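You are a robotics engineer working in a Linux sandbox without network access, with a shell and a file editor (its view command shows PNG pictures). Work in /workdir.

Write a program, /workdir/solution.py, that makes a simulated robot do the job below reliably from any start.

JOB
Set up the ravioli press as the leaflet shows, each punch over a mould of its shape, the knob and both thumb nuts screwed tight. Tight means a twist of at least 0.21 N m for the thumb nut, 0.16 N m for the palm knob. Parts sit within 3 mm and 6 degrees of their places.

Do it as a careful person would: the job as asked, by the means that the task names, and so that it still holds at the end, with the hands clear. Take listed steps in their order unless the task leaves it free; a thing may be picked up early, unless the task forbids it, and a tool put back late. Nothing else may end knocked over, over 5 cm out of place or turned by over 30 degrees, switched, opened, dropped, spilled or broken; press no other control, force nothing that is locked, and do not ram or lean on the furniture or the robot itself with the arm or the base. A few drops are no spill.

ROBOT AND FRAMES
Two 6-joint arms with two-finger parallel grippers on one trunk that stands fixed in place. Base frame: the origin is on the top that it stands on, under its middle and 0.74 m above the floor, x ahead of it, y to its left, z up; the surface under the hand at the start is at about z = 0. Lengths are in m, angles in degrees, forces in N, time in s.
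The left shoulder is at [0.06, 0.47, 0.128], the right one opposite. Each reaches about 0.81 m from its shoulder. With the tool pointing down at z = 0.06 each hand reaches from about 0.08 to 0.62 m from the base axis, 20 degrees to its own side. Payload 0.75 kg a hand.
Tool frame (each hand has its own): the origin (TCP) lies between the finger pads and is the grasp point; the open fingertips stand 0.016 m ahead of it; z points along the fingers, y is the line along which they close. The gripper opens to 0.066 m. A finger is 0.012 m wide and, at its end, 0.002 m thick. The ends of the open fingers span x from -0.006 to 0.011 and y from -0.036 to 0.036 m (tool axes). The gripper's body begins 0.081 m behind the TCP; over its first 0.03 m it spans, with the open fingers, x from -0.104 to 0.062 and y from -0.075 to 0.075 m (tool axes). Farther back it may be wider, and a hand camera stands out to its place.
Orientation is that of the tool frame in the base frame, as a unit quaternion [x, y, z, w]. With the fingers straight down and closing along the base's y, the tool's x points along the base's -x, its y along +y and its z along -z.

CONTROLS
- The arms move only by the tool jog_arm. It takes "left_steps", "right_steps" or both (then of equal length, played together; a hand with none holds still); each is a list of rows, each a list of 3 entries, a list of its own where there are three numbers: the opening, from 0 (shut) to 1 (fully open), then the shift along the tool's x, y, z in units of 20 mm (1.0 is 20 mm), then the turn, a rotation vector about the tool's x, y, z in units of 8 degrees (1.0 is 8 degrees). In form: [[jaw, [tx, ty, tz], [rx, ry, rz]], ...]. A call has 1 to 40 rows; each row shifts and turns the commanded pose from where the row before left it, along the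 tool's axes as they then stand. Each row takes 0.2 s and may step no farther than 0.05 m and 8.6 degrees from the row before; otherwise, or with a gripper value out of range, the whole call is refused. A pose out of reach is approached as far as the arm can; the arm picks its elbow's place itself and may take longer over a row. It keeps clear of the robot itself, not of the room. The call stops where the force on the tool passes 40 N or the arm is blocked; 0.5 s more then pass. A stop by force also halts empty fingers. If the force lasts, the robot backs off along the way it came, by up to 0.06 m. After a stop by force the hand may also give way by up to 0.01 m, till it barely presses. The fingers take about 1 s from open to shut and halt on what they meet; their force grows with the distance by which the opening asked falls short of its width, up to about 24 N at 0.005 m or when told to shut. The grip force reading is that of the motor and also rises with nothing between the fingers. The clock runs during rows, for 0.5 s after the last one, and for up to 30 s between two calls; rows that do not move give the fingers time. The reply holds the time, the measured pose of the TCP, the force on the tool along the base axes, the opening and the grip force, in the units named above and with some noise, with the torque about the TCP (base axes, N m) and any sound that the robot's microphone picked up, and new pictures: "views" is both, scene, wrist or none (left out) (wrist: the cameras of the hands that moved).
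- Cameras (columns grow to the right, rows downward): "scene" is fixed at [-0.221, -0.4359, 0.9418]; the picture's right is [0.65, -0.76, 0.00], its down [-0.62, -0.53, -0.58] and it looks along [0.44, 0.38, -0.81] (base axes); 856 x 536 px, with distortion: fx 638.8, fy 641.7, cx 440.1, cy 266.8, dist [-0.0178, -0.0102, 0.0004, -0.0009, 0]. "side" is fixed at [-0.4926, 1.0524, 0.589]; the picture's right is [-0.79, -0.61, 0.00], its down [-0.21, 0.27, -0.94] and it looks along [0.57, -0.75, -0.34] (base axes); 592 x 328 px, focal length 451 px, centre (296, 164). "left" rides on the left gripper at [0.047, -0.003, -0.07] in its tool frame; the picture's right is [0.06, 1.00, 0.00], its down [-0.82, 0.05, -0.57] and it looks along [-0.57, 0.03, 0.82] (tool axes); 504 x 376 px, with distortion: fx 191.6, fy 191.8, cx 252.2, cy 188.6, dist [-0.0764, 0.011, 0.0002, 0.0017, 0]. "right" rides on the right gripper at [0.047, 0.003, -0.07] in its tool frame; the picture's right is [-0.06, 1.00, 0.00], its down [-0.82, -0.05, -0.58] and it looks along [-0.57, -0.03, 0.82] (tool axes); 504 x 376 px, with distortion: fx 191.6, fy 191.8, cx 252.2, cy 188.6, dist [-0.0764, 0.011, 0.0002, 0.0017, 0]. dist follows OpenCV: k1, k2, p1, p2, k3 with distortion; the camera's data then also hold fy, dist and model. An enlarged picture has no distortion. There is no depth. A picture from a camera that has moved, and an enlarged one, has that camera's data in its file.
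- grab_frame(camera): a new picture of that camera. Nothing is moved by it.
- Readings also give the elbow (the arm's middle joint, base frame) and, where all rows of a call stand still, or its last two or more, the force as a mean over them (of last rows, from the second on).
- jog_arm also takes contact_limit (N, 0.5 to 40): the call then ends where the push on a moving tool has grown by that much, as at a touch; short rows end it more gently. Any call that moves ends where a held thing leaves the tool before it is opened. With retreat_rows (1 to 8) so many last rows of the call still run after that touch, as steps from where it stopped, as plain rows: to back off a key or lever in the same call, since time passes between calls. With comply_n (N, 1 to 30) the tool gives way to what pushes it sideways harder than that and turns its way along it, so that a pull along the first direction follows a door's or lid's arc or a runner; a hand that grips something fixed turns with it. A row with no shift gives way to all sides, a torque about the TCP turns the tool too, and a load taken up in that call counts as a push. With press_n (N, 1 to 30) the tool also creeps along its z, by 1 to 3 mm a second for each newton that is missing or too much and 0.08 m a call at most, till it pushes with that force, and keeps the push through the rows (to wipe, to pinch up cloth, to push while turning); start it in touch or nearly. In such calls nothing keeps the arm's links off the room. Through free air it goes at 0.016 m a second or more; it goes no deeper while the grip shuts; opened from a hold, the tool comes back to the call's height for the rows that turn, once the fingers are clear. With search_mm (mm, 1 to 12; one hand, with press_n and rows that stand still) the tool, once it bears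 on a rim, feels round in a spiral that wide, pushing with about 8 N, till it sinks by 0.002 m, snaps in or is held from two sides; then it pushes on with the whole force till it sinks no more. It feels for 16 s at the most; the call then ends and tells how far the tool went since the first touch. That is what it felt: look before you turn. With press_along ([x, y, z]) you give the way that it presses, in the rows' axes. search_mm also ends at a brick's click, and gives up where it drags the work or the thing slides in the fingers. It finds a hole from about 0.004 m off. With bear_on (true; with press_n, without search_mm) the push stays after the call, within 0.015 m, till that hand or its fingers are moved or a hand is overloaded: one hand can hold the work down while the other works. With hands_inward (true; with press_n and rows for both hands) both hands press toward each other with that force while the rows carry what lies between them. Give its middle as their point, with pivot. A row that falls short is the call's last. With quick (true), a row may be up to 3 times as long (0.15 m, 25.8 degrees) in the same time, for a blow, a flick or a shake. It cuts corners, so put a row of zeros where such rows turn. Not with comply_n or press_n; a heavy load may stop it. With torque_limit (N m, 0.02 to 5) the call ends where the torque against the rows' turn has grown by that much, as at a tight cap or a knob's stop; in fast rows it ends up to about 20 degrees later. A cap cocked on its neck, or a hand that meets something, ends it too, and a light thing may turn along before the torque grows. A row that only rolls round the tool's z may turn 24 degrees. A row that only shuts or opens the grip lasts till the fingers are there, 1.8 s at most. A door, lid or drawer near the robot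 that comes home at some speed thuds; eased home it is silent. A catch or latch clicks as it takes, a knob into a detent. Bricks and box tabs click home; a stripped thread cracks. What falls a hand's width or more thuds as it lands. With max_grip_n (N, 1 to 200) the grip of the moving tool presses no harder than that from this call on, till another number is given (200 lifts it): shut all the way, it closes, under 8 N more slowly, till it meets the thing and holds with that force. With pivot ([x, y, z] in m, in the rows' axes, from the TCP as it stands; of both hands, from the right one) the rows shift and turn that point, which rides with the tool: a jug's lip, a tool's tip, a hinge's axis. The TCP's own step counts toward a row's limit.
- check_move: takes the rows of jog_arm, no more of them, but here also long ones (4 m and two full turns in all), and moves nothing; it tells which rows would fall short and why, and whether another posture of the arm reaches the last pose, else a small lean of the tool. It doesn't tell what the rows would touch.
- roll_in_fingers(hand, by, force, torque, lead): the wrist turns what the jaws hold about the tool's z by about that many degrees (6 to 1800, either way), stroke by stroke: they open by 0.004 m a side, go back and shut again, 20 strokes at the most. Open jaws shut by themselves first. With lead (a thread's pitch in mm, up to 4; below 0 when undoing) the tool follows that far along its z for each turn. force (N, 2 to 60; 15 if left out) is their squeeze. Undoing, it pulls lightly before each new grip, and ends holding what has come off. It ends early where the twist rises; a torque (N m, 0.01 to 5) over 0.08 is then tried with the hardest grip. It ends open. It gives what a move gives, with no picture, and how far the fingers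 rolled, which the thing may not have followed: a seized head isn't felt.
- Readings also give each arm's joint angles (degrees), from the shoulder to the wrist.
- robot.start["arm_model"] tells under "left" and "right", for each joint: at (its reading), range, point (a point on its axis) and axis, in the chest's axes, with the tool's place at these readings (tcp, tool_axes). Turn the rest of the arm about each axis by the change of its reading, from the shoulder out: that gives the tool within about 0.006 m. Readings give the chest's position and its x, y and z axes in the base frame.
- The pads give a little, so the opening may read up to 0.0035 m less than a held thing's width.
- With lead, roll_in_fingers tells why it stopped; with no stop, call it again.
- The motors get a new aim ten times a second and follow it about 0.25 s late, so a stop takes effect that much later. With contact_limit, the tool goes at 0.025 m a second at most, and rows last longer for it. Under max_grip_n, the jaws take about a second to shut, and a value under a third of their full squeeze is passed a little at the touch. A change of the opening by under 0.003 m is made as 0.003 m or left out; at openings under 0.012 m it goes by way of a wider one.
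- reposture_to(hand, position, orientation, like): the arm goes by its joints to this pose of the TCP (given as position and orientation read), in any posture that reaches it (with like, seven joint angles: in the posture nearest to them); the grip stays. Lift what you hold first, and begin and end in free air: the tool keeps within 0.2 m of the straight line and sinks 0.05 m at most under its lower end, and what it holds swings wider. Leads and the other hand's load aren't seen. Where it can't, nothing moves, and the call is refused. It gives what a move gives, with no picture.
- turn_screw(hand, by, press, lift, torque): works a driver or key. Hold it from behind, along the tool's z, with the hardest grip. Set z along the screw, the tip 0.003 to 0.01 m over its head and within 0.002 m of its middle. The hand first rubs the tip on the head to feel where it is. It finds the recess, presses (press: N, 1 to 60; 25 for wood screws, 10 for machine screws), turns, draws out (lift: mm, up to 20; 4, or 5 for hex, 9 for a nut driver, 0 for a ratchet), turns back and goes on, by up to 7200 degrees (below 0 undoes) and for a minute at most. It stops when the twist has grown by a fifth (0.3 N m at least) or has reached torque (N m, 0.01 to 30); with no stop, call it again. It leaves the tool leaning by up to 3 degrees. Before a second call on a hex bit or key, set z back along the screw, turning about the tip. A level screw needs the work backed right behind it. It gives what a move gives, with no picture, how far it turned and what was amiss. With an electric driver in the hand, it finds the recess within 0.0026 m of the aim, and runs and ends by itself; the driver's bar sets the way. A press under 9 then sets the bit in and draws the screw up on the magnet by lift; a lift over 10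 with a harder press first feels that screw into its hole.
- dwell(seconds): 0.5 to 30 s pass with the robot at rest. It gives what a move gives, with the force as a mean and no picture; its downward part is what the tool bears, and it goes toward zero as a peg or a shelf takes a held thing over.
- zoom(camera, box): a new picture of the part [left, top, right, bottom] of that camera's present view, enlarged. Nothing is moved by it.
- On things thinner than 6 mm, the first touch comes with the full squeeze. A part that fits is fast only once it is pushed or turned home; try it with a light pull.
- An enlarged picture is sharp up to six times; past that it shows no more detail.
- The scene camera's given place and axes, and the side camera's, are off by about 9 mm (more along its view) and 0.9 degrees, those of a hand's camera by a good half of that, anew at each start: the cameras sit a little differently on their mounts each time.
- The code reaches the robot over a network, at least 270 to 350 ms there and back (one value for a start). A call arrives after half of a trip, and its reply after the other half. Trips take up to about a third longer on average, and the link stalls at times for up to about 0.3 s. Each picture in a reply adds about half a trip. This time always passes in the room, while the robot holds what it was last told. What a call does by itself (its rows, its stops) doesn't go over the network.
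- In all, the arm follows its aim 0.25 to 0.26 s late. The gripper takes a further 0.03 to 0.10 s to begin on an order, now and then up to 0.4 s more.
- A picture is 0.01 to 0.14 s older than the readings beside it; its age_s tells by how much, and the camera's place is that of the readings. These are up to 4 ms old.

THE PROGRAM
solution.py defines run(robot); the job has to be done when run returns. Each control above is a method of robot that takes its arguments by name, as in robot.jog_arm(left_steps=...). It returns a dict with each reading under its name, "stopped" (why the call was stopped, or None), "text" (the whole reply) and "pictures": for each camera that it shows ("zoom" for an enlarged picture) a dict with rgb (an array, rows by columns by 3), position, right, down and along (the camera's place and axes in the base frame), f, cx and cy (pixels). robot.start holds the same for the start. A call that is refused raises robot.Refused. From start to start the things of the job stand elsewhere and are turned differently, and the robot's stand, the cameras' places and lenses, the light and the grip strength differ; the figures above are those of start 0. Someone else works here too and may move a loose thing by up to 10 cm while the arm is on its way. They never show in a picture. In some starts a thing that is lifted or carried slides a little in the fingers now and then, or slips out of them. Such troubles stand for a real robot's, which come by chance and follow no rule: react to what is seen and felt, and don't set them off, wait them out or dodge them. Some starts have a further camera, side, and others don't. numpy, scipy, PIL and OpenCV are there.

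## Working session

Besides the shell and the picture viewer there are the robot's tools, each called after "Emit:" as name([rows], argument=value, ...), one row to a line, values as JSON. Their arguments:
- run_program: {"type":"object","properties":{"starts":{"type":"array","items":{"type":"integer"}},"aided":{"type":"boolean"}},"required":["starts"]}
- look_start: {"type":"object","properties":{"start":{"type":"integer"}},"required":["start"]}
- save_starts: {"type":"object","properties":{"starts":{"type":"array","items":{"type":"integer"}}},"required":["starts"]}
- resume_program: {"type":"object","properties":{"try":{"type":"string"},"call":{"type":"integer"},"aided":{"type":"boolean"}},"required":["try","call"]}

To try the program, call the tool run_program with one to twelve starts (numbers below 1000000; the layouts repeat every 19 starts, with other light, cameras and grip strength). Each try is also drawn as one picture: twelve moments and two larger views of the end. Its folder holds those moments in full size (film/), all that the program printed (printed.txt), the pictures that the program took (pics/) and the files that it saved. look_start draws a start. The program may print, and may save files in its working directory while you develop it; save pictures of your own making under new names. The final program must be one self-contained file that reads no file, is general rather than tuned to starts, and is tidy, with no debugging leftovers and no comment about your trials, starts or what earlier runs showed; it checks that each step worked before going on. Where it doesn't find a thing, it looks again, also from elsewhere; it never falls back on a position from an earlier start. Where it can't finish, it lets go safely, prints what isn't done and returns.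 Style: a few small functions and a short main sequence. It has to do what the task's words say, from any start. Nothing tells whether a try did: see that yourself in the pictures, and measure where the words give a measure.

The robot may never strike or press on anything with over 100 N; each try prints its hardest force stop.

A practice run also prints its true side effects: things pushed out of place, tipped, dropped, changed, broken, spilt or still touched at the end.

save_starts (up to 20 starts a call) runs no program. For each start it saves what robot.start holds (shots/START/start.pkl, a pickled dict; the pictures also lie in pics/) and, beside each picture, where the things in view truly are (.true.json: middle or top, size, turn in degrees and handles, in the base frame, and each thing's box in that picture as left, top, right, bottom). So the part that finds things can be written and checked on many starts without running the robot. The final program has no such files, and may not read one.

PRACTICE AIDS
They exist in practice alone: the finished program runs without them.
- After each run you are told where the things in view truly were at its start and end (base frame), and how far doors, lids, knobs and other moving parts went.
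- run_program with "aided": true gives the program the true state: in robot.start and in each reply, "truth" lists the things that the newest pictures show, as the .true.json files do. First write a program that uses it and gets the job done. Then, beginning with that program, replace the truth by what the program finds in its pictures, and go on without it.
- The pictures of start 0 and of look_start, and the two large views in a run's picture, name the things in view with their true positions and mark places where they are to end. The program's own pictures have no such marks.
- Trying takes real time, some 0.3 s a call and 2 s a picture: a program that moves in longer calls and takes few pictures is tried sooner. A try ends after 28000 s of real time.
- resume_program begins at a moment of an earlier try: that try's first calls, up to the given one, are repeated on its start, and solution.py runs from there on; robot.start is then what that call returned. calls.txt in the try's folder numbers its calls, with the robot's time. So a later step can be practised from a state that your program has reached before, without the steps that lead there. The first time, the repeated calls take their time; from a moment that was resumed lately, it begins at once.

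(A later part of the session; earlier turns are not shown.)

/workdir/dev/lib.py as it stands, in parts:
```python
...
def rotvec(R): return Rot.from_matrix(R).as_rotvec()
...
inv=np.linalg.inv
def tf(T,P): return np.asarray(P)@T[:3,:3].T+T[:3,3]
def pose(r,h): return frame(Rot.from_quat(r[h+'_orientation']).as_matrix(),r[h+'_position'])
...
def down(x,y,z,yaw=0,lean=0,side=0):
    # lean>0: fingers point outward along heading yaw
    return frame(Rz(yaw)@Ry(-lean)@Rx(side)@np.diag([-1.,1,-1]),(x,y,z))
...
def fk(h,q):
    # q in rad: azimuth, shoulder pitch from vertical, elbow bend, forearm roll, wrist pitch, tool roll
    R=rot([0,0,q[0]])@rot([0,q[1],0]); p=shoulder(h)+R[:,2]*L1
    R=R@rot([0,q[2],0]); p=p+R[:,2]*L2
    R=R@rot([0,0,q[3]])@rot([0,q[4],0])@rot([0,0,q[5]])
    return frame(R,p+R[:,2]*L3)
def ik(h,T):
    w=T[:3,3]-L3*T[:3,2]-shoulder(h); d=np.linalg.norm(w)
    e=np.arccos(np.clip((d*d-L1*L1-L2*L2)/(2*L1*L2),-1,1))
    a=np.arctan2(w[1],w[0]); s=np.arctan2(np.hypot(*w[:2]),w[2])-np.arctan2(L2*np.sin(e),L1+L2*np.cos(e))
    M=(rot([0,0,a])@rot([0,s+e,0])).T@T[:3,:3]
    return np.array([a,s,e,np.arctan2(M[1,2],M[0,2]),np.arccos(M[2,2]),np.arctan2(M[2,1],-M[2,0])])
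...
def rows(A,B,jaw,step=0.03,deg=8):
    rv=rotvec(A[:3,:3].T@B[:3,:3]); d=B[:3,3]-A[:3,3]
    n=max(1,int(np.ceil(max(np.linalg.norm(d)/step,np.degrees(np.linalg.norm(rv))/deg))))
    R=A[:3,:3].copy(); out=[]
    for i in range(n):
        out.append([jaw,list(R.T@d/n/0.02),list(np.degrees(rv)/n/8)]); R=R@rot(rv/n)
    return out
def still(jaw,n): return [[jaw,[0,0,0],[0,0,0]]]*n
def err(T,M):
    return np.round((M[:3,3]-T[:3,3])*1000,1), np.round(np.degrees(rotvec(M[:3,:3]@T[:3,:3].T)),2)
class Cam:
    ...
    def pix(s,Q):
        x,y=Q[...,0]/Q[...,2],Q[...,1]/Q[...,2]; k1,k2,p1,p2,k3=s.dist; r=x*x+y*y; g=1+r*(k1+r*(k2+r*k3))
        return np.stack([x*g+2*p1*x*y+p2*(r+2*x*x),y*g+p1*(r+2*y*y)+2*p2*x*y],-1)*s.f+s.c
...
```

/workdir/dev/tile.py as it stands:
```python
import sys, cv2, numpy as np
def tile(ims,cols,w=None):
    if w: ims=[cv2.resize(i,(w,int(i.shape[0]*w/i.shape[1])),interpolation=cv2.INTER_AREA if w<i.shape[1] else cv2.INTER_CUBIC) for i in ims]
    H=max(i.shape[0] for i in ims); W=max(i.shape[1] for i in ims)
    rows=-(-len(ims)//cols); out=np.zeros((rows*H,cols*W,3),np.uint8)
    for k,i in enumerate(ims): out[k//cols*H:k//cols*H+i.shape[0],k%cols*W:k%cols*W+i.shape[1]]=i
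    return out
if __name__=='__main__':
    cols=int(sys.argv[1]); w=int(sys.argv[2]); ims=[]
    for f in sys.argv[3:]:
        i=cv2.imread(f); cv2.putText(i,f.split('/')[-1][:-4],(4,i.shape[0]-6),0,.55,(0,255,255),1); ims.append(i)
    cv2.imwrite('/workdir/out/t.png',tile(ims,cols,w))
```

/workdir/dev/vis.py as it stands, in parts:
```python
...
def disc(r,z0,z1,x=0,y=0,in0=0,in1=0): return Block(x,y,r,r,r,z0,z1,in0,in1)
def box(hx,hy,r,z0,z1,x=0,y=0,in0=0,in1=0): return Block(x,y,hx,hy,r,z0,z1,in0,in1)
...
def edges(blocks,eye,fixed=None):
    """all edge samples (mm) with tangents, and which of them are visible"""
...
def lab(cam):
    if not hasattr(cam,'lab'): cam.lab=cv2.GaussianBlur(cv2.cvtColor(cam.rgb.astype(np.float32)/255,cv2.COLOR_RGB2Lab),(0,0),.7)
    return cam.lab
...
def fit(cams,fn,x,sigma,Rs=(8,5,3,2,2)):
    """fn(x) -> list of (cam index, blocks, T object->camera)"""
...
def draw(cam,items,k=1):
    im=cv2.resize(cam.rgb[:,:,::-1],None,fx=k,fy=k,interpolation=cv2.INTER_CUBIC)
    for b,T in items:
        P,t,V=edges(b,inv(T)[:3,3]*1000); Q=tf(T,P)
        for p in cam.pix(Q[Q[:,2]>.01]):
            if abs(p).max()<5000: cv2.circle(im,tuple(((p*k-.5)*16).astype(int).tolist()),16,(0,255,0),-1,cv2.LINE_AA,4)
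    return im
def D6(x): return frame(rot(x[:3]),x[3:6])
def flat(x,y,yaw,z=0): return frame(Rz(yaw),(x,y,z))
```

View /workdir/out/t.png

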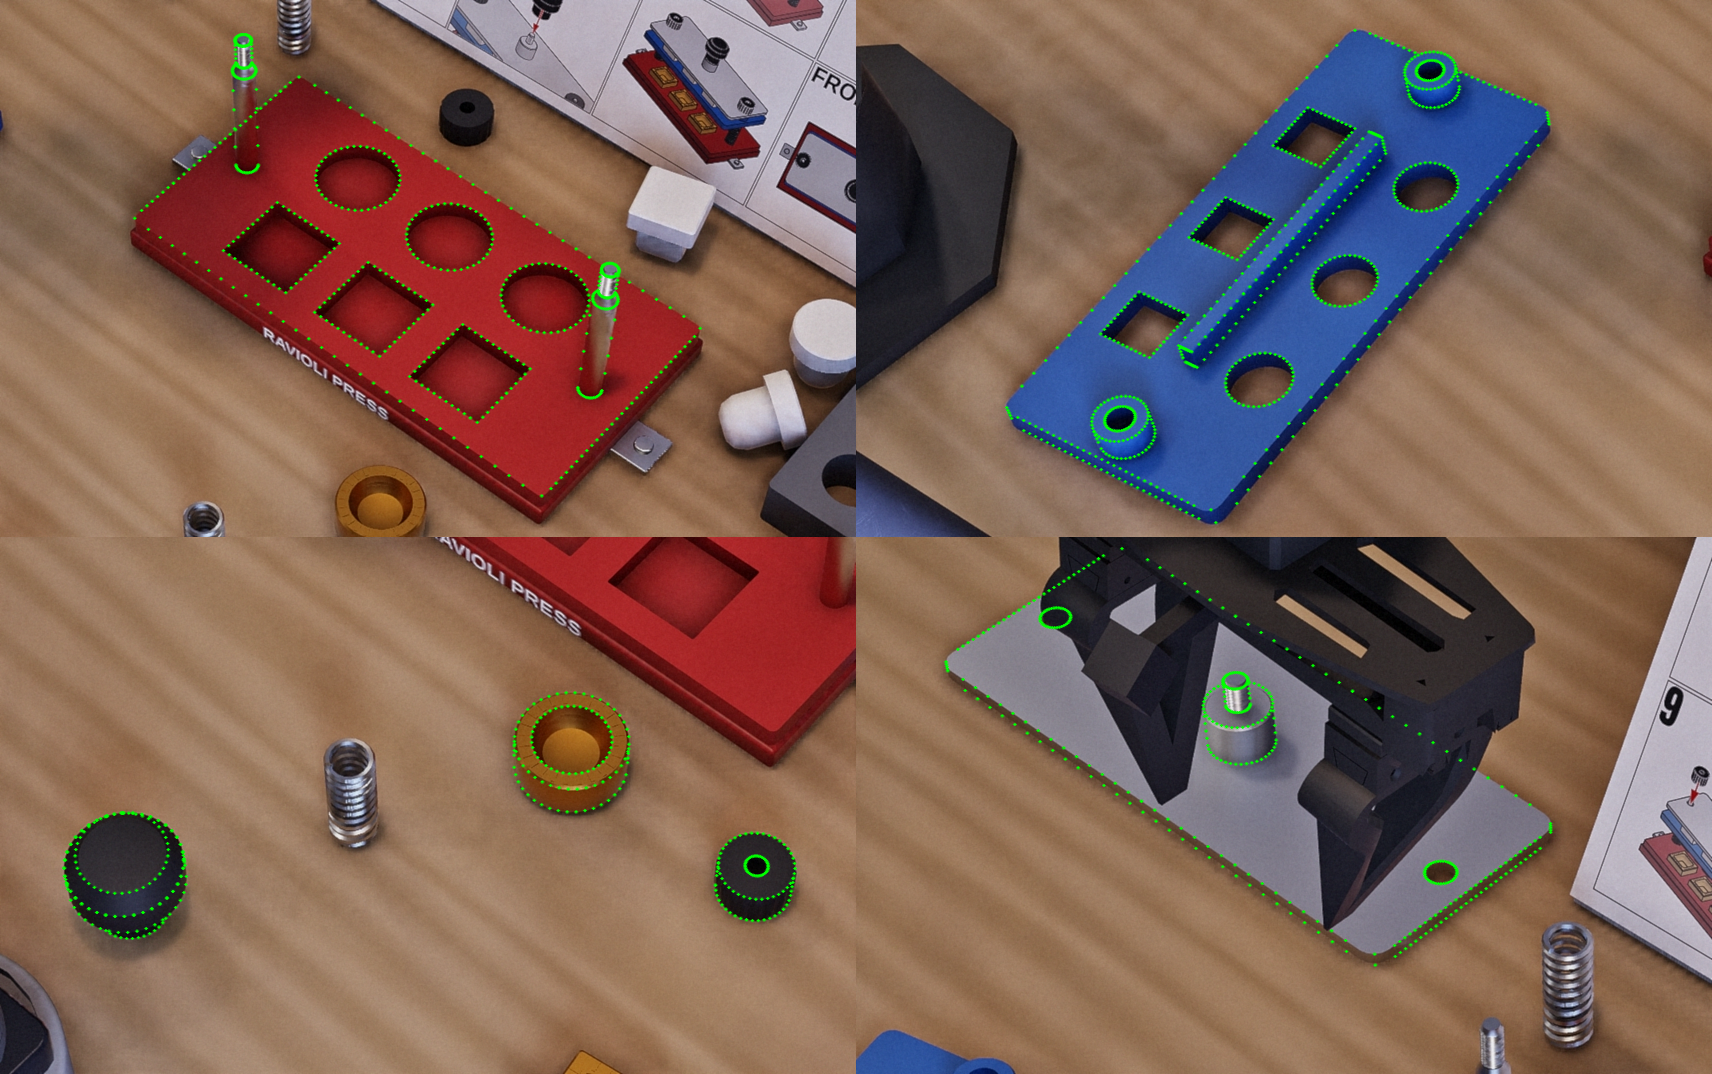

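```bash
cd /workdir/dev; cat >> vis.py <<'EOF'
def orient(cam,blur):
    L=lab(cam); gx=cv2.Sobel(L,-1,1,0)/8; gy=cv2.Sobel(L,-1,0,1)/8
    a,b,c=(gx*gx).sum(2),(gx*gy).sum(2),(gy*gy).sum(2)
    return cv2.GaussianBlur(np.dstack([a-c,2*b])/(a+c+6)[...,None],(0,0),blur)
def shift_search(cam,O,blocks,T,R):
    P,t,V=edges(blocks,inv(T)[:3,3]*1000); uv=cam.pix(tf(T,P)); d=cam.pix(tf(T,P+t*1e-4))-uv; a=2*np.arctan2(d[:,1],d[:,0])
    H,W=O.shape[:2]; Op=np.pad(O,((2*R,2*R),(2*R,2*R),(0,0))); S=np.zeros((2*R+1,2*R+1),np.float32)
    for (u,v),a in zip(uv.astype(int),a):
        if -R<=u<W+R and -R<=v<H+R: S-=Op[v+R:v+3*R+1,u+R:u+3*R+1]@np.float32([np.cos(a),np.sin(a)])
    k=np.unravel_index(S.argmax(),S.shape); return S.max()/len(P),np.array(k[::-1])-R,P,uv
BASE=[box(67,134,3,24,24)]+[disc(22.4,24,24,31,k*62) for k in(-1,0,1)]+[box(21.4,21.4,.5,24,24,-31,k*62) for k in(-1,0,1)]+[d for s in(-1,1) for d in(disc(6,24,96,0,s*113),disc(4,101,117,0,s*113))]
EOF
cat > geo3.py <<'EOF'
from vis import *
from tile import tile
from scipy.optimize import least_squares
B=flat(.38,0,0); out={}
for s in (0,12,3):
    L=pickle.load(open(f'../runs/005_start{s}/log.pkl','rb')); ims=[]
    for i,(h,T,r) in enumerate(L[:-1]):
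        if L[i+1][0].startswith('zoom') and abs(T[1,3])<.2:
            raw=Cam(r['pictures'][h]); zo=Cam(L[i+1][2]['pictures']['zoom'])
            for c in(raw,zo): c.mask=cv2.dilate(((lab(c)[...,0]<30)&(np.abs(lab(c)[...,1])<10)).astype(np.float32),np.ones((7,7)))
            O=orient(raw,2); best=[]
            for yaw in(-4,-2,0,2,4):
                for dz in(-.016,-.008,0,.008,.016):
                    Tm=inv(raw.T)@B@flat(0,0,yaw,dz); best.append((*shift_search(raw,O,BASE,Tm,30),Tm))
            sc,d,P,uv,Tm=max(best,key=lambda b:b[0]); ok=(uv>0).all(1)&(uv<(504,376)).all(1)
            x=least_squares(lambda x:(raw.pix(tf(D6(np.r_[x,0,0,0])@Tm,P[ok]))-uv[ok]-d).ravel(),np.zeros(3)).x; Tm=D6(np.r_[x,0,0,0])@Tm
            x,q,m=fit([raw],lambda x:[(0,BASE,D6(x)@Tm)],np.zeros(6),[.05]*3+[.02]*3,(8,6,5,4,3,2,2)); Tr=D6(x)@Tm
            x,q2,m2=fit([zo],lambda x:[(0,BASE,D6(x)@Tr)],np.zeros(6),[.05]*3+[.02]*3,(5,3,2,2)); Tz=D6(x)@Tr
            Ct=B@inv(Tz); A=pose(r,h); Tt=Ct@inv(raw.T)@A
            print(s,h,np.round([q,m,q2,m2],2),'raw-zoom',*err(B@inv(Tr),Ct),'tcp err',*err(A,Tt),(inv(A)@raw.T)[:3,3],np.degrees(ik(h,A)).round())
            out.setdefault((s,h),[]).append((A,zo.T,Ct,q2,r[h+'_joint angles']))
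            ims.append(draw(zo,[(BASE,Tz)]))
    if s==0: cv2.imwrite('../out/t.png',tile(ims[:12],4,480))
pickle.dump(out,open('../out/poses.pkl','wb'))
EOF
time python geo3.py
```

```text
0 right [0.94 0.18 0.97 0.09] raw-zoom [ 0.3 -0.3  0.1] [0.05 0.04 0.  ] tcp err [-2.6  1.4  2.2] [2.01 1.28 1.13] [ 0.0496  0.0031 -0.0699] [ 61.  37.  55. -10.  84.  62.]
0 right [0.83 0.17 0.89 0.14] raw-zoom [ 0.2 -0.1  0.1] [0.06 0.03 0.  ] tcp err [-2.   2.   3.3] [2.52 1.17 0.93] [ 0.0496  0.0034 -0.0698] [56. 39. 55. -3. 77. 12.]
0 right [0.9  0.19 0.91 0.13] raw-zoom [ 0.1 -0.3  0.3] [ 0.06  0.07 -0.02] tcp err [-1.9  2.8  4.8] [2.9  1.39 0.78] [ 0.0496  0.0035 -0.0699] [ 50.  35.  61.   6.  79. -41.]
0 right [0.95 0.12 0.94 0.13] raw-zoom [-0.2 -0.1 -0.3] [ 0.09 -0.07 -0.02] tcp err [-0.6  0.4  4.9] [2.25 1.03 0.79] [ 0.0493  0.0035 -0.0699] [57. 45. 51. -1. 61.  2.]
0 right [0.86 0.17 0.96 0.12] raw-zoom [-0.1 -0.3 -0.4] [ 0.1  -0.11  0.02] tcp err [-3.1  2.5  2.8] [2.55 1.23 0.94] [ 0.0498  0.0036 -0.0699] [58. 22. 73. -3. 76. 14.]
0 right [0.85 0.23 0.98 0.11] raw-zoom [-0.1 -0.1 -0.2] [ 0.   -0.12 -0.01] tcp err [-3.  -1.2  0.4] [1.03 1.62 0.48] [ 0.0496  0.0036 -0.0695] [ 73.  35.  75. -27.  65.  83.]
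0 right [0.86 0.21 0.96 0.12] raw-zoom [0.1 0.  0.6] [-0.06  0.07 -0.02] tcp err [-0.7  0.6  4.9] [ 2.08  0.6  -0.04] [ 0.0496  0.0034 -0.07  ] [ 55.   9. 105.  -1.  37.   0.]
0 right [0.85 0.21 0.91 0.11] raw-zoom [ 0.2 -0.2  0.4] [-0.01  0.04  0.02] tcp err [-0.2  0.4  5. ] [2.28 0.27 0.07] [ 0.0494  0.0034 -0.0697] [52. 18. 89.  5. 52. 48.]
0 right [0.86 0.2  0.91 0.11] raw-zoom [-0.1 -0.1  0.8] [-0.03 -0.05 -0.03] tcp err [-1.9  2.3  5.3] [2.91 1.24 1.07] [ 0.0495  0.0032 -0.0698] [ 43.  41.  47.   9.  88. -67.]
0 right [0.91 0.14 0.94 0.11] raw-zoom [ 0.4 -0.6  0.2] [0.12 0.06 0.02] tcp err [-1.9  1.3  4.2] [2.27 0.96 1.18] [ 0.0494  0.0036 -0.0699] [59. 35. 52. -2. 77. 37.]
0 left [0.89 0.15 0.93 0.12] raw-zoom [0.5 0.2 0.3] [-0.04  0.08 -0.  ] tcp err [ 2.8 14.6  3.1] [ 4.34  1.89 -1.92] [ 0.0465 -0.0028 -0.0692] [-61.  36.  55.   9.  84. -61.]
0 left [0.87 0.12 0.95 0.12] raw-zoom [-0.1  0.1 -0.1] [-0.06 -0.08  0.01] tcp err [ 4.5 15.5  2.2] [ 3.85  1.71 -2.33] [ 0.0467 -0.0025 -0.069 ] [-56.  38.  56.   2.  76. -11.]
0 left [0.87 0.17 0.92 0.11] raw-zoom [-0.1  0.9 -0.3] [-0.25 -0.    0.03] tcp err [ 6.3 14.2  2.7] [ 2.76  2.08 -2.87] [ 0.0467 -0.0027 -0.0692] [-50.  34.  61.  -7.  79.  41.]
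0 left [0.98 0.08 1.   0.11] raw-zoom [ 0.1  0.6 -0.3] [-0.2  -0.02 -0.05] tcp err [ 5.5 16.1 -2.6] [ 4.    1.14 -2.24] [ 0.0464 -0.0027 -0.0691] [-57.  44.  50.   1.  61.  -2.]
0 left [0.87 0.15 0.94 0.11] raw-zoom [ 0.3  1.  -0.2] [-0.23  0.01 -0.06] tcp err [ 4.9 16.3  1.4] [ 3.74  1.57 -2.37] [ 0.0467 -0.0029 -0.0692] [-58.  22.  72.   2.  77. -13.]
0 left [0.67 0.41 0.98 0.08] raw-zoom [-0.2 -8.5 -2.1] [ 1.72 -0.53  1.5 ] tcp err [ 6.8 17.4  2.2] [ 5.28  0.56 -0.54] [ 0.0463 -0.0029 -0.0691] [-73.  35.  74.  26.  65. -82.]
0 left [0.83 0.18 0.93 0.09] raw-zoom [-0.3 -0.1  0.5] [ 0.05 -0.03  0.04] tcp err [ 4.8 16.4 -3.4] [ 4.03  1.21 -2.1 ] [ 0.046  -0.0025 -0.0694] [-55.   9. 105.   1.  37.  -1.]
0 left [0.88 0.16 0.95 0.1 ] raw-zoom [ 0.1 -0.3  0.7] [0.12 0.06 0.07] tcp err [ 1.  14.  -1.5] [ 3.77  1.64 -2.65] [ 0.0463 -0.0027 -0.0691] [-52.  17.  89.  -6.  52. -47.]
0 left [0.89 0.13 0.95 0.08] raw-zoom [-0.2  0.4  0. ] [-0.14 -0.03 -0.  ] tcp err [ 6.5 12.1  3.7] [ 2.13  2.39 -3.06] [ 0.0467 -0.0029 -0.069 ] [-42.  41.  48. -10.  88.  68.]
0 left [0.91 0.11 0.97 0.11] raw-zoom [ 0.3 -0.3  0.3] [0.04 0.05 0.04] tcp err [ 3.6 15.1 -0.2] [ 4.14  1.47 -2.37] [ 0.0464 -0.0026 -0.0693] [-58.  35.  52.   1.  77. -37.]
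12 right [0.9  0.19 0.94 0.12] raw-zoom [-0.1 -0.1  0.1] [ 0.02 -0.03 -0.02] tcp err [-2.5 -7.2 12.1] [-1.97 -1.22 -1.62] [ 0.0493  0.0036 -0.0698] [61. 37. 55. -9. 84. 61.]
12 right [0.88 0.17 0.86 0.15] raw-zoom [ 0.2 -0.2 -0.1] [0.08 0.   0.01] tcp err [  2.1 -10.   10.9] [-2.86 -0.77 -1.36] [ 0.0494  0.0035 -0.0698] [56. 39. 56. -3. 76. 12.]
12 right [0.88 0.2  0.89 0.15] raw-zoom [0.2 0.  0.3] [ 0.01  0.08 -0.03] tcp err [ 7.6 -8.6  9.8] [-3.77 -0.69 -1.12] [ 0.0495  0.0035 -0.0698] [ 50.  35.  61.   6.  79. -41.]
12 right [0.98 0.11 0.98 0.11] raw-zoom [-0.4 -0.2 -0.3] [ 0.1  -0.14 -0.02] tcp err [  0.8 -10.7   7.7] [-2.7  -0.25 -1.05] [ 0.0495  0.0034 -0.0699] [57. 45. 51. -1. 61.  2.]
12 right [0.88 0.19 0.93 0.15] raw-zoom [-0.2  0.2  0. ] [-0.   -0.07 -0.06] tcp err [  3.  -10.5  10.6] [-2.83 -0.92 -1.37] [ 0.0498  0.0035 -0.0696] [58. 23. 73. -3. 76. 13.]
12 right [0.91 0.16 0.98 0.12] raw-zoom [ 0.   0.2 -0.1] [-0.01 -0.04 -0.09] tcp err [-2.9 -5.2 12.3] [-0.87 -1.58 -0.78] [ 0.0493  0.0034 -0.07  ] [ 73.  35.  75. -27.  65.  83.]
12 right [0.86 0.26 0.93 0.16] raw-zoom [-0.1 -0.   0.2] [ 0.01 -0.01 -0.03] tcp err [  0.8 -11.2   5.3] [-2.42  0.08  0.05] [ 0.0495  0.0033 -0.0699] [ 55.   9. 105.  -1.  37.   0.]
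12 right [0.84 0.21 0.94 0.14] raw-zoom [-0.3 -0.1 -0.1] [-0.02 -0.14  0.01] tcp err [ -3.6 -10.3   5.9] [-2.18  0.16 -0.08] [ 0.0494  0.0034 -0.0698] [52. 18. 89.  5. 52. 47.]
12 right [0.84 0.2  0.9  0.13] raw-zoom [ 0.2 -0.2  0.7] [-0.    0.    0.01] tcp err [ 8.9 -6.4  9.3] [-4.02 -0.6  -1.31] [ 0.0495  0.0033 -0.07  ] [ 43.  41.  48.   9.  87. -68.]
12 right [0.91 0.15 0.91 0.13] raw-zoom [ 0.4 -0.4 -0. ] [0.07 0.03 0.05] tcp err [ -0.8 -10.2   8.9] [-2.41 -0.46 -1.47] [ 0.0496  0.0034 -0.0698] [59. 35. 52. -2. 77. 37.]
12 left [0.89 0.16 0.93 0.11] raw-zoom [ 0.5 -0.2  0.3] [0.05 0.1  0.03] tcp err [ 3.7  6.5 -4.3] [ 0.18  2.05 -0.  ] [ 0.0468 -0.0028 -0.0688] [-60.  35.  56.   8.  83. -61.]
12 left [0.88 0.14 0.89 0.13] raw-zoom [ 0.1  0.2 -0.1] [-0.08 -0.02 -0.01] tcp err [ 3.   2.8 -4.1] [-0.03  2.23 -0.07] [ 0.0464 -0.0026 -0.0693] [-56.  38.  56.   2.  76. -11.]
12 left [0.88 0.18 0.92 0.12] raw-zoom [-0.2  0.6 -0. ] [-0.16 -0.03  0.02] tcp err [-0.2  0.4 -2.6] [-0.33  2.44 -0.19] [ 0.0466 -0.0025 -0.0692] [-50.  34.  61.  -7.  78.  41.]
12 left [0.97 0.12 0.96 0.12] raw-zoom [-0.1  0.3 -0.2] [-0.14 -0.05  0.03] tcp err [ 4.1  1.8 -3.7] [ 0.09  2.14 -0.08] [ 0.0464 -0.0024 -0.0695] [-57.  44.  51.   0.  60.  -2.]
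12 left [0.88 0.17 0.94 0.12] raw-zoom [-0.2  0.3 -0.2] [-0.1 -0.1 -0. ] tcp err [ 2.4  2.8 -4.6] [-0.03  2.16 -0.06] [ 0.0464 -0.0027 -0.0692] [-58.  22.  72.   2.  77. -13.]
12 left [0.84 0.22 0.97 0.1 ] raw-zoom [ 0.1  0.2 -0.3] [-0.06 -0.1  -0.01] tcp err [ 7.1  9.7 -4.7] [0.84 1.73 0.89] [ 0.0464 -0.0027 -0.0691] [-73.  34.  75.  26.  65. -83.]
12 left [0.83 0.24 0.92 0.13] raw-zoom [-0.  -0.1  1. ] [0.11 0.09 0.03] tcp err [ 4.7  1.7 -3.2] [0.16 2.08 0.49] [ 0.0465 -0.0024 -0.0691] [-55.   8. 106.  -1.  37.   1.]
12 left [0.85 0.22 0.93 0.11] raw-zoom [ 0.1 -0.2  0.6] [0.11 0.05 0.05] tcp err [ 4.4  4.  -4.1] [-0.26  1.87  0.2 ] [ 0.0466 -0.0027 -0.069 ] [-52.  17.  89.  -6.  52. -47.]
12 left [0.9  0.16 0.95 0.09] raw-zoom [-0.2  0.3  0.4] [-0.07 -0.07  0.01] tcp err [-1.6 -0.5 -1.6] [-0.58  2.38 -0.52] [ 0.0466 -0.0027 -0.069 ] [-42.  40.  48. -10.  88.  68.]
12 left [0.9  0.13 0.94 0.11] raw-zoom [ 0.4 -0.1  0.3] [0.02 0.07 0.01] tcp err [ 4.   3.5 -4.1] [ 0.1   2.09 -0.32] [ 0.0465 -0.0028 -0.069 ] [-58.  34.  52.   1.  77. -37.]
3 right [0.47 0.67 0.46 0.61] raw-zoom [-1.   3.9  0.1] [-0.81 -0.22 -0.64] tcp err [ 6.1  8.6 -2.3] [-0.06 -9.6   1.94] [ 0.0499  0.0033 -0.0698] [61. 37. 55. -9. 84. 61.]
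3 right [0.58 0.5  0.57 0.6 ] raw-zoom [ 0.2 -0.1 -0.7] [ 0.12 -0.05  0.  ] tcp err [22.8 -0.5  7.4] [ 1.67 -7.21 -0.5 ] [ 0.0493  0.0035 -0.0698] [56. 38. 56. -3. 76. 11.]
3 right [0.47 0.65 0.41 0.64] raw-zoom [1.  0.8 1.7] [-0.34  0.3   0.03] tcp err [20.4  1.4 -2.2] [ 3.87 -7.08 -2.85] [ 0.0495  0.0033 -0.0698] [ 50.  35.  60.   6.  79. -40.]
3 right [0.46 0.61 0.45 0.65] raw-zoom [-0.  -0.4 -0.3] [ 0.19 -0.13  0.25] tcp err [-5.1  3.7  2.6] [0.65 1.89 1.8 ] [ 0.0497  0.003  -0.0698] [57. 45. 50. -2. 61.  2.]
3 right [0.58 0.58 0.59 0.59] raw-zoom [1.4 0.2 1.6] [-0.1   0.36  0.19] tcp err [36.1  1.9 -6.4] [ 3.18 -3.66  2.94] [ 0.0494  0.0031 -0.0701] [58. 22. 73. -3. 77. 13.]
3 right [0.54 0.51 0.5  0.45] raw-zoom [ 0.5 -1.4 -3.5] [-0.41 -0.7   0.48] tcp err [  8.9 -15.8  23.6] [-3.16 -5.5  -4.1 ] [ 0.0498  0.0032 -0.0697] [ 73.  35.  74. -27.  65.  83.]
3 right [0.49 0.68 0.55 0.52] raw-zoom [-0.9  0.1  0.2] [ 0.01 -0.06 -0.22] tcp err [-2.7 -5.6  8.6] [ 1.29 -0.86  5.52] [ 0.0495  0.0033 -0.0697] [ 55.   9. 105.  -1.  37.   0.]
3 right [0.47 0.74 0.44 0.75] raw-zoom [ 0.5  0.9 -0.4] [-0.05  0.2  -0.28] tcp err [-1.1  1.   6.3] [2.02 2.58 4.36] [ 0.0496  0.0035 -0.0697] [52. 18. 88.  5. 52. 47.]
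3 right [0.5  0.73 0.51 0.68] raw-zoom [-1.  -1.  -0.6] [ 0.16  0.09 -0.59] tcp err [20.8  0.3 12.4] [ 1.89 -7.91 -1.68] [ 0.0497  0.0033 -0.0696] [ 42.  41.  47.   9.  88. -68.]
3 right [0.51 0.44 0.47 0.47] raw-zoom [-1.  -5.8 -2.5] [ 1.18 -0.33  0.52] tcp err [-3.8 -2.5  2.2] [3.64 2.64 2.95] [ 0.0497  0.0034 -0.0696] [59. 35. 52. -2. 77. 37.]
3 left [0.46 0.71 0.51 0.61] raw-zoom [2.  0.4 0.2] [-0.12  0.12  0.17] tcp err [14.2 -6.5  3.7] [-2.82 -6.49  3.  ] [ 0.0462 -0.0027 -0.0691] [-61.  36.  56.   9.  83. -62.]
3 left [0.41 0.42 0.45 0.46] raw-zoom [ 1.3  0.6 -0.8] [-0.31  0.31 -0.12] tcp err [-3.  -6.   4.8] [-2.78  6.16  1.94] [ 0.0463 -0.0027 -0.0691] [-56.  38.  56.   3.  76. -12.]
3 left [0.46 0.75 0.4  0.81] raw-zoom [-0.   0.  -0.6] [-0.15 -0.16 -0.21] tcp err [ 15.4  -6.1 -12.2] [-6.67 -7.25  6.44] [ 0.0468 -0.0027 -0.0689] [-50.  35.  60.  -6.  79.  40.]
3 left [0.47 0.55 0.34 0.7 ] raw-zoom [-3.2 -0.  -0.1] [-0.   -0.87  0.7 ] tcp err [-13.6  -4.9   9.4] [-1.99  2.95 -2.39] [ 0.0463 -0.0029 -0.0694] [-57.  45.  50.   2.  61.  -2.]
3 left [0.89 0.15 0.92 0.11] raw-zoom [ 0.   0.1 -0.3] [-0.09 -0.04 -0.01] tcp err [42.3 -3.3  2.4] [-4.12  1.17  1.68] [ 0.0462 -0.0028 -0.0691] [-58.  22.  73.   3.  76. -14.]
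3 left [0.52 0.6  0.5  0.33] raw-zoom [3.5 6.4 5.5] [-0.55  1.68 -1.25] tcp err [14.4  3.9 24.8] [ 1.77 -3.    5.24] [ 0.0463 -0.0025 -0.0693] [-73.  35.  75.  27.  65. -83.]
3 left [0.42 0.8  0.38 0.77] raw-zoom [-2.4  0.6 -0.9] [-0.04 -0.82 -0.06] tcp err [ 4.5  2.8 16.6] [-2.74 -0.07 -8.32] [ 0.0464 -0.0025 -0.0689] [-55.   9. 106.   2.  37.  -1.]
3 left [0.42 0.78 0.48 0.6 ] raw-zoom [2.9 0.1 1.8] [-0.48  1.25  0.85] tcp err [-11.9  -9.6   7.3] [-1.99  1.07  3.23] [ 0.0464 -0.0027 -0.0691] [-52.  18.  89.  -5.  52. -47.]
3 left [0.57 0.58 0.46 0.77] raw-zoom [0.7 0.3 1.5] [ 0.13 -0.12  0.07] tcp err [20.4 -3.7 -5.5] [-5.71 -3.87  5.51] [ 0.0465 -0.0027 -0.0692] [-43.  41.  47.  -9.  88.  68.]
3 left [0.44 0.52 0.46 0.55] raw-zoom [1.3 1.5 0. ] [-0.31  0.28 -0.22] tcp err [-4.8 -2.1  4. ] [-4.17  4.52  0.34] [ 0.0465 -0.0026 -0.0693] [-59.  35.  52.   2.  77. -37.]/workdir/dev/vis.py:90: RuntimeWarning: invalid value encountered in cast
  for (u,v),a in zip(uv.astype(int),a):

real	0m28.542s
user	0m28.579s
sys	0m0.204s
```

```bash
cd /workdir/dev; sed -i 's/for s in (0,12,3):/for s in (0,12,3):\n    B=flat(.34 if s==3 else .38,0,0)/; s/^            print(s,h,np.round/            if q2<.8: print(s,h,np.round/' geo3.py; python geo3.py 2>/dev/null; cat > geo4.py <<'EOF'
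from vis import *
from scipy.optimize import least_squares
out=pickle.load(open('../out/poses.pkl','rb'))
for (s,h),L in out.items():
    L=[l for l in L if l[3]>.8]
    M=np.mean([inv(l[0])@l[1] for l in L],0); U,_,V=np.linalg.svd(M[:3,:3]); M[:3,:3]=U@V
    Q=[ik(h,l[1]@inv(M)) for l in L]
    for name,sig in(('joints+mount',[.03]*6+[.01]*3+[.006]*3+[1e-6]*6),('all',[.03]*6+[.01]*3+[.006]*3+[.01]*3+[.01]*3)):
        sig=np.array(sig)
        def res(x):
            x=x*sig; r=[]
            for q,l in zip(Q,L):
                E=inv(D6(x[12:])@fk(h,q+x[:6])@D6(x[6:12]))@l[2]@inv(M); r.append(np.r_[E[:3,3]*1000,np.degrees(rotvec(E[:3,:3]))])
            return np.array(r)
        x=least_squares(lambda x:np.r_[(res(x)/([.4]*3+[.1]*3)).ravel(),x],np.zeros(18)).x; y=x*sig
        print(s,h,name,'rms',np.sqrt((res(x)**2).mean(0)).round(2),'dq',np.degrees(y[:6]).round(1),'mount',np.degrees(y[6:9]).round(1),(y[9:12]*1000).round(1),'world',np.degrees(y[12:15]).round(1),(y[15:]*1000).round(1))
EOF
python geo4.py; cd ..; python dev/tile.py 3 504 runs/005_start0/pics/0{34,39,44}_zoom.png $(for s in 12 3; do ls runs/005_start$s/pics/*zoom.png | sed -n '11p;13p;15p'; done)
```

```text
3 left [0.56 0.58 0.54 0.56] raw-zoom [ 0.4 -0.4 -0.1] [0.03 0.09 0.02] tcp err [ 7.6 -2.1 -5. ] [-6.01 -0.4   1.25] [ 0.0464 -0.0025 -0.0689] [-55.   9. 106.   2.  37.  -1.]
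0 right joints+mount rms [0.51 0.3  0.38 0.04 0.06 0.03] dq [-0.7 -0.6  0.5  2.5 -0.8 -1.6] mount [-0.3 -0.5 -0.2] [-0.6  0.2 -1.2] world [ 0. -0. -0.] [-0. -0. -0.]
0 right all rms [0.09 0.16 0.21 0.03 0.06 0.03] dq [-0.6  0.1 -0.1  2.6 -0.7 -1.7] mount [-0.3 -0.5 -0.2] [-1.2  0.  -1. ] world [ 0.1 -0.2 -0.1] [-1.3 -1.7  1.5]
0 left joints+mount rms [1.14 1.46 1.06 0.18 0.12 0.09] dq [ 1.2  1.2 -1.4 -0.1  4.1  3.3] mount [-0.1 -0.1  0.4] [ 0.8  3.5 -6.4] world [ 0.  0. -0.] [ 0. -0.  0.]
0 left all rms [0.15 0.15 0.3  0.07 0.05 0.03] dq [ 0.3  0.1  0.6 -0.2  3.6  2.3] mount [-0.4 -0.2  0.3] [ 3.1  1.9 -3.7] world [-0.  -0.2 -0.3] [12.5  0.9  3.2]
12 right joints+mount rms [0.79 0.66 0.77 0.09 0.08 0.07] dq [ 0.6  0.7 -1.  -2.9  1.7  1.9] mount [-0.3  0.8  0.2] [  3.2  -5.3 -11.2] world [-0.  0.  0.] [0. 0. 0.]
12 right all rms [0.22 0.2  0.15 0.05 0.07 0.04] dq [ 0.7 -0.4  0.3 -2.8  1.4  2.2] mount [-0.2  0.7  0.2] [  4.6  -4.9 -10.1] world [-0.1  0.   0.2] [4.1 2.5 0.1]
12 left joints+mount rms [0.33 0.62 0.3  0.07 0.07 0.04] dq [ 1.   0.  -0.1 -1.8  1.4  1. ] mount [ 0.3 -0.1  0.1] [-4.   1.2  4. ] world [ 0.  0. -0.] [0. 0. 0.]
12 left all rms [0.13 0.15 0.21 0.04 0.05 0.02] dq [ 0.5  0.2  0.2 -1.9  1.2  0.5] mount [ 0.2 -0.1  0.1] [-3.5  0.5  5.3] world [-0.1 -0.2 -0.1] [4.9 3.2 3. ]
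3 right joints+mount rms [0.21 0.42 0.37 0.07 0.07 0.04] dq [-0.6 -0.1 -0.1  1.5 -2.2 -3.3] mount [ 0.2 -0.  -0.4] [ 3.6 -2.5 -0.4] world [-0. -0.  0.] [ 0. -0.  0.]
3 right all rms [0.16 0.2  0.25 0.05 0.06 0.04] dq [-0.4  0.4 -0.1  1.6 -2.4 -3.1] mount [ 0.2  0.  -0.3] [ 3.6 -2.2  0.2] world [ 0.2 -0.5  0. ] [ 2.8 -1.6  2.7]
3 left joints+mount rms [0.24 0.31 0.26 0.06 0.07 0.06] dq [ 1.2 -0.  -0.5 -2.8 -1.5 -0.3] mount [ 0.6 -0.7 -0. ] [2.4 0.3 0.7] world [-0.  0. -0.] [0. 0. 0.]
3 left all rms [0.16 0.16 0.17 0.04 0.06 0.04] dq [ 0.9  0.1 -0.3 -2.7 -1.6 -0.6] mount [ 0.5 -0.7 -0.1] [2.7 0.1 2. ] world [-0.2  0.   0. ] [2.1 0.8 3.8]
```

View /workdir/out/t.png

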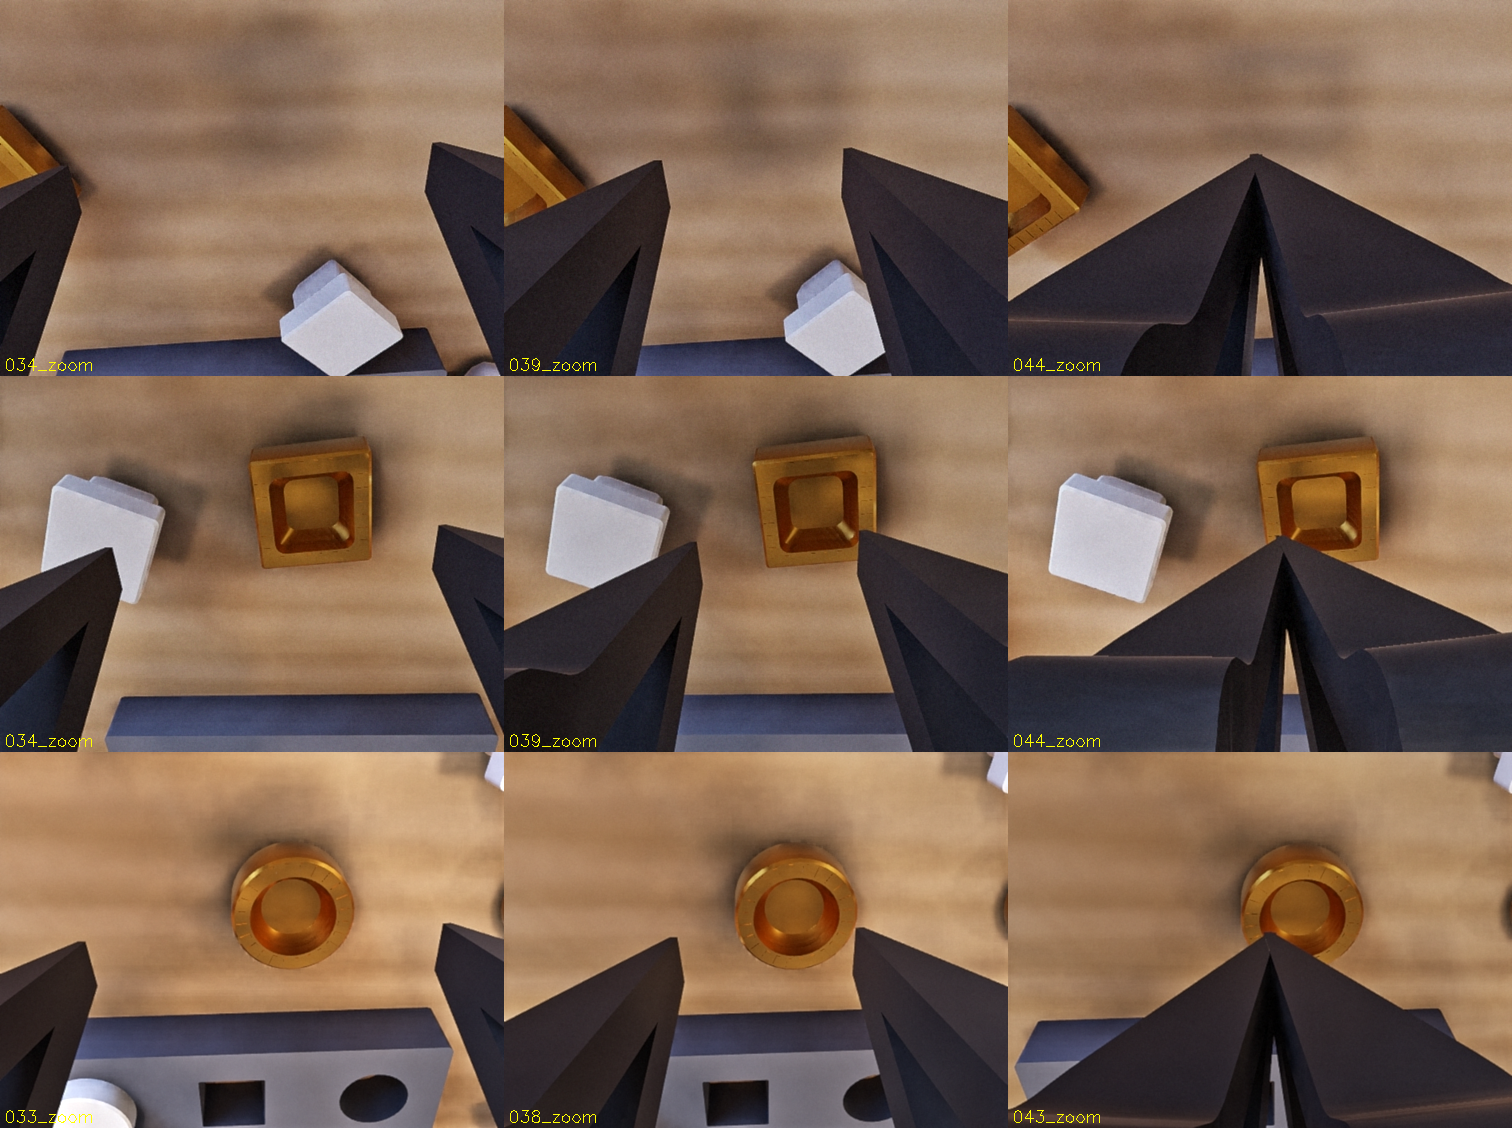

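```bash
cd /workdir
cat > solution.py <<'EOF'
import sys; sys.path.insert(0,'/workdir/dev')
from lib import *
LOG=[]
def run(robot):
    cmd={h:pose(robot.start,h) for h in ('left','right')}
    def go(h,T,jaw=1,tag='',n=1,**k):
        r=robot.jog_arm(**{h+'_steps':rows(cmd[h],T,jaw,**k)+still(jaw,n)}); cmd[h]=T
        LOG.append((tag,T,r)); return r
    go('left',down(.3,.45,.28))
    h='right'
    T=down(.35,-.03,.08,55,12)
    go(h,down(.3,-.1,.2,55,12))
    r=robot.reposture_to(hand=h,position=list(cmd[h][:3,3]),orientation=list(Rot.from_matrix(cmd[h][:3,:3]).as_quat())); LOG.append(('rep',cmd[h],r))
    go(h,cmd[h],tag='after')
    T=down(.25,.1,.1,70,15)
    go(h,down(.25,.1,.16,70,15))
    go(h,T); q0=ik(h,T)
    for j,(st,n) in enumerate([(.05,12),(.2,14),(.15,12),(.15,14),(.1,12),(.1,8)]):
        q=q0.copy()
        for s in [1]*n+[-1]*(2*n)+[1]*n:
            q[j]+=np.radians(st*s); go(h,fk(h,q),tag=j)
    pickle.dump(LOG,open('log.pkl','wb'))
EOF
```

```text
(no output)
```

Emit:
run_program(starts=[0,5])

```text
start 0: the program ran to its end; ended at 362 s after 294 calls; force stops 0; side effects: none; picture: runs/007_start0/film.png
truly, at the start (base frame, m): round mould middle [0.262, -0.076, 0.01], turned -132.0 degrees; round punch middle [0.477, -0.188, 0.019], turned -117.0 degrees; round mould middle [0.076, -0.264, 0.01], turned -51.0 degrees; round punch middle [0.424, -0.185, 0.016], turned -11.0 degrees; round mould middle [0.16, -0.27, 0.01], turned 100.0 degrees; round punch middle [0.152, -0.368, 0.019], turned -117.0 degrees; square mould middle [0.145, -0.184, 0.01], turned 97.0 degrees; square punch middle [0.495, -0.08, 0.019], turned -165.0 degrees; square mould middle [0.585, -0.318, 0.01], turned -22.0 degrees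; square punch middle [0.528, -0.255, 0.019], turned 3.0 degrees; square mould middle [0.287, -0.392, 0.01], turned 119.0 degrees; square punch middle [0.352, -0.264, 0.019], turned 42.0 degrees; punch carrier middle [0.194, 0.277, 0.011], turned -168.0 degrees; top plate middle [0.514, 0.37, 0.019], turned 88.0 degrees; coil spring middle [0.48, 0.166, 0.025], turned 175.0 degrees; coil spring middle [0.187, -0.031, 0.025], turned 147.0 degrees
truly, at the end (base frame, m): round mould middle [0.262, -0.076, 0.01], turned -132.0 degrees; round punch middle [0.477, -0.188, 0.019], turned -117.0 degrees; round mould middle [0.076, -0.264, 0.01], turned -51.0 degrees; round punch middle [0.424, -0.185, 0.016], turned -11.0 degrees; round mould middle [0.16, -0.27, 0.01], turned 100.0 degrees; round punch middle [0.152, -0.368, 0.019], turned -117.0 degrees; square mould middle [0.145, -0.184, 0.01], turned 97.0 degrees; square punch middle [0.495, -0.08, 0.019], turned -165.0 degrees; square mould middle [0.585, -0.318, 0.01], turned -22.0 degrees; square punch middle [0.528, -0.255, 0.019], turned 3.0 degrees; square mould middle [0.287, -0.392, 0.01], turned 119.0 degrees; square punch middle [0.352, -0.264, 0.019], turned 42.0 degrees; punch carrier middle [0.194, 0.277, 0.011], turned -168.0 degrees; top plate middle [0.514, 0.37, 0.019], turned 88.0 degrees; coil spring middle [0.48, 0.166, 0.025], turned 175.0 degrees; coil spring middle [0.187, -0.031, 0.025], turned 147.0 degrees

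start 5: the program ran to its end; ended at 372 s after 294 calls; force stops 0; side effects: none; picture: runs/007_start5/film.png
truly, at the start (base frame, m): round mould middle [0.273, -0.035, 0.01], turned 34.0 degrees; round punch middle [0.326, -0.316, 0.019], turned -167.0 degrees; round mould middle [0.106, -0.094, 0.01], turned -5.0 degrees; round punch middle [0.564, -0.287, 0.019], turned -176.0 degrees; round mould middle [0.034, -0.113, 0.01], turned 130.0 degrees; round punch middle [0.587, -0.162, 0.019], turned 85.0 degrees; square mould middle [0.325, -0.133, 0.01], turned -5.0 degrees; square punch middle [0.469, -0.034, 0.019], turned 129.0 degrees; square mould middle [0.204, 0.021, 0.01], turned -7.0 degrees; square punch middle [0.467, 0.025, 0.019], turned 84.0 degrees; square mould middle [0.127, 0.018, 0.01], turned 179.0 degrees; square punch middle [0.259, -0.108, 0.019], turned -160.0 degrees; punch carrier middle [0.292, 0.401, 0.011], turned 92.0 degrees; top plate middle [0.546, 0.442, 0.019], turned -5.0 degrees; coil spring middle [0.213, -0.055, 0.025], turned 40.0 degrees; coil spring middle [0.442, 0.315, 0.025], turned 92.0 degrees
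truly, at the end (base frame, m): round mould middle [0.273, -0.035, 0.01], turned 34.0 degrees; round punch middle [0.326, -0.316, 0.019], turned -167.0 degrees; round mould middle [0.106, -0.094, 0.01], turned -5.0 degrees; round punch middle [0.564, -0.287, 0.019], turned -176.0 degrees; round mould middle [0.034, -0.113, 0.01], turned 130.0 degrees; round punch middle [0.587, -0.162, 0.019], turned 85.0 degrees; square mould middle [0.325, -0.133, 0.01], turned -5.0 degrees; square punch middle [0.469, -0.034, 0.019], turned 129.0 degrees; square mould middle [0.204, 0.021, 0.01], turned -7.0 degrees; square punch middle [0.467, 0.025, 0.019], turned 84.0 degrees; square mould middle [0.127, 0.018, 0.01], turned 179.0 degrees; square punch middle [0.259, -0.108, 0.019], turned -160.0 degrees; punch carrier middle [0.292, 0.401, 0.011], turned 92.0 degrees; top plate middle [0.546, 0.442, 0.019], turned -5.0 degrees; coil spring middle [0.213, -0.055, 0.025], turned 40.0 degrees; coil spring middle [0.442, 0.315, 0.025], turned 92.0 degrees
```

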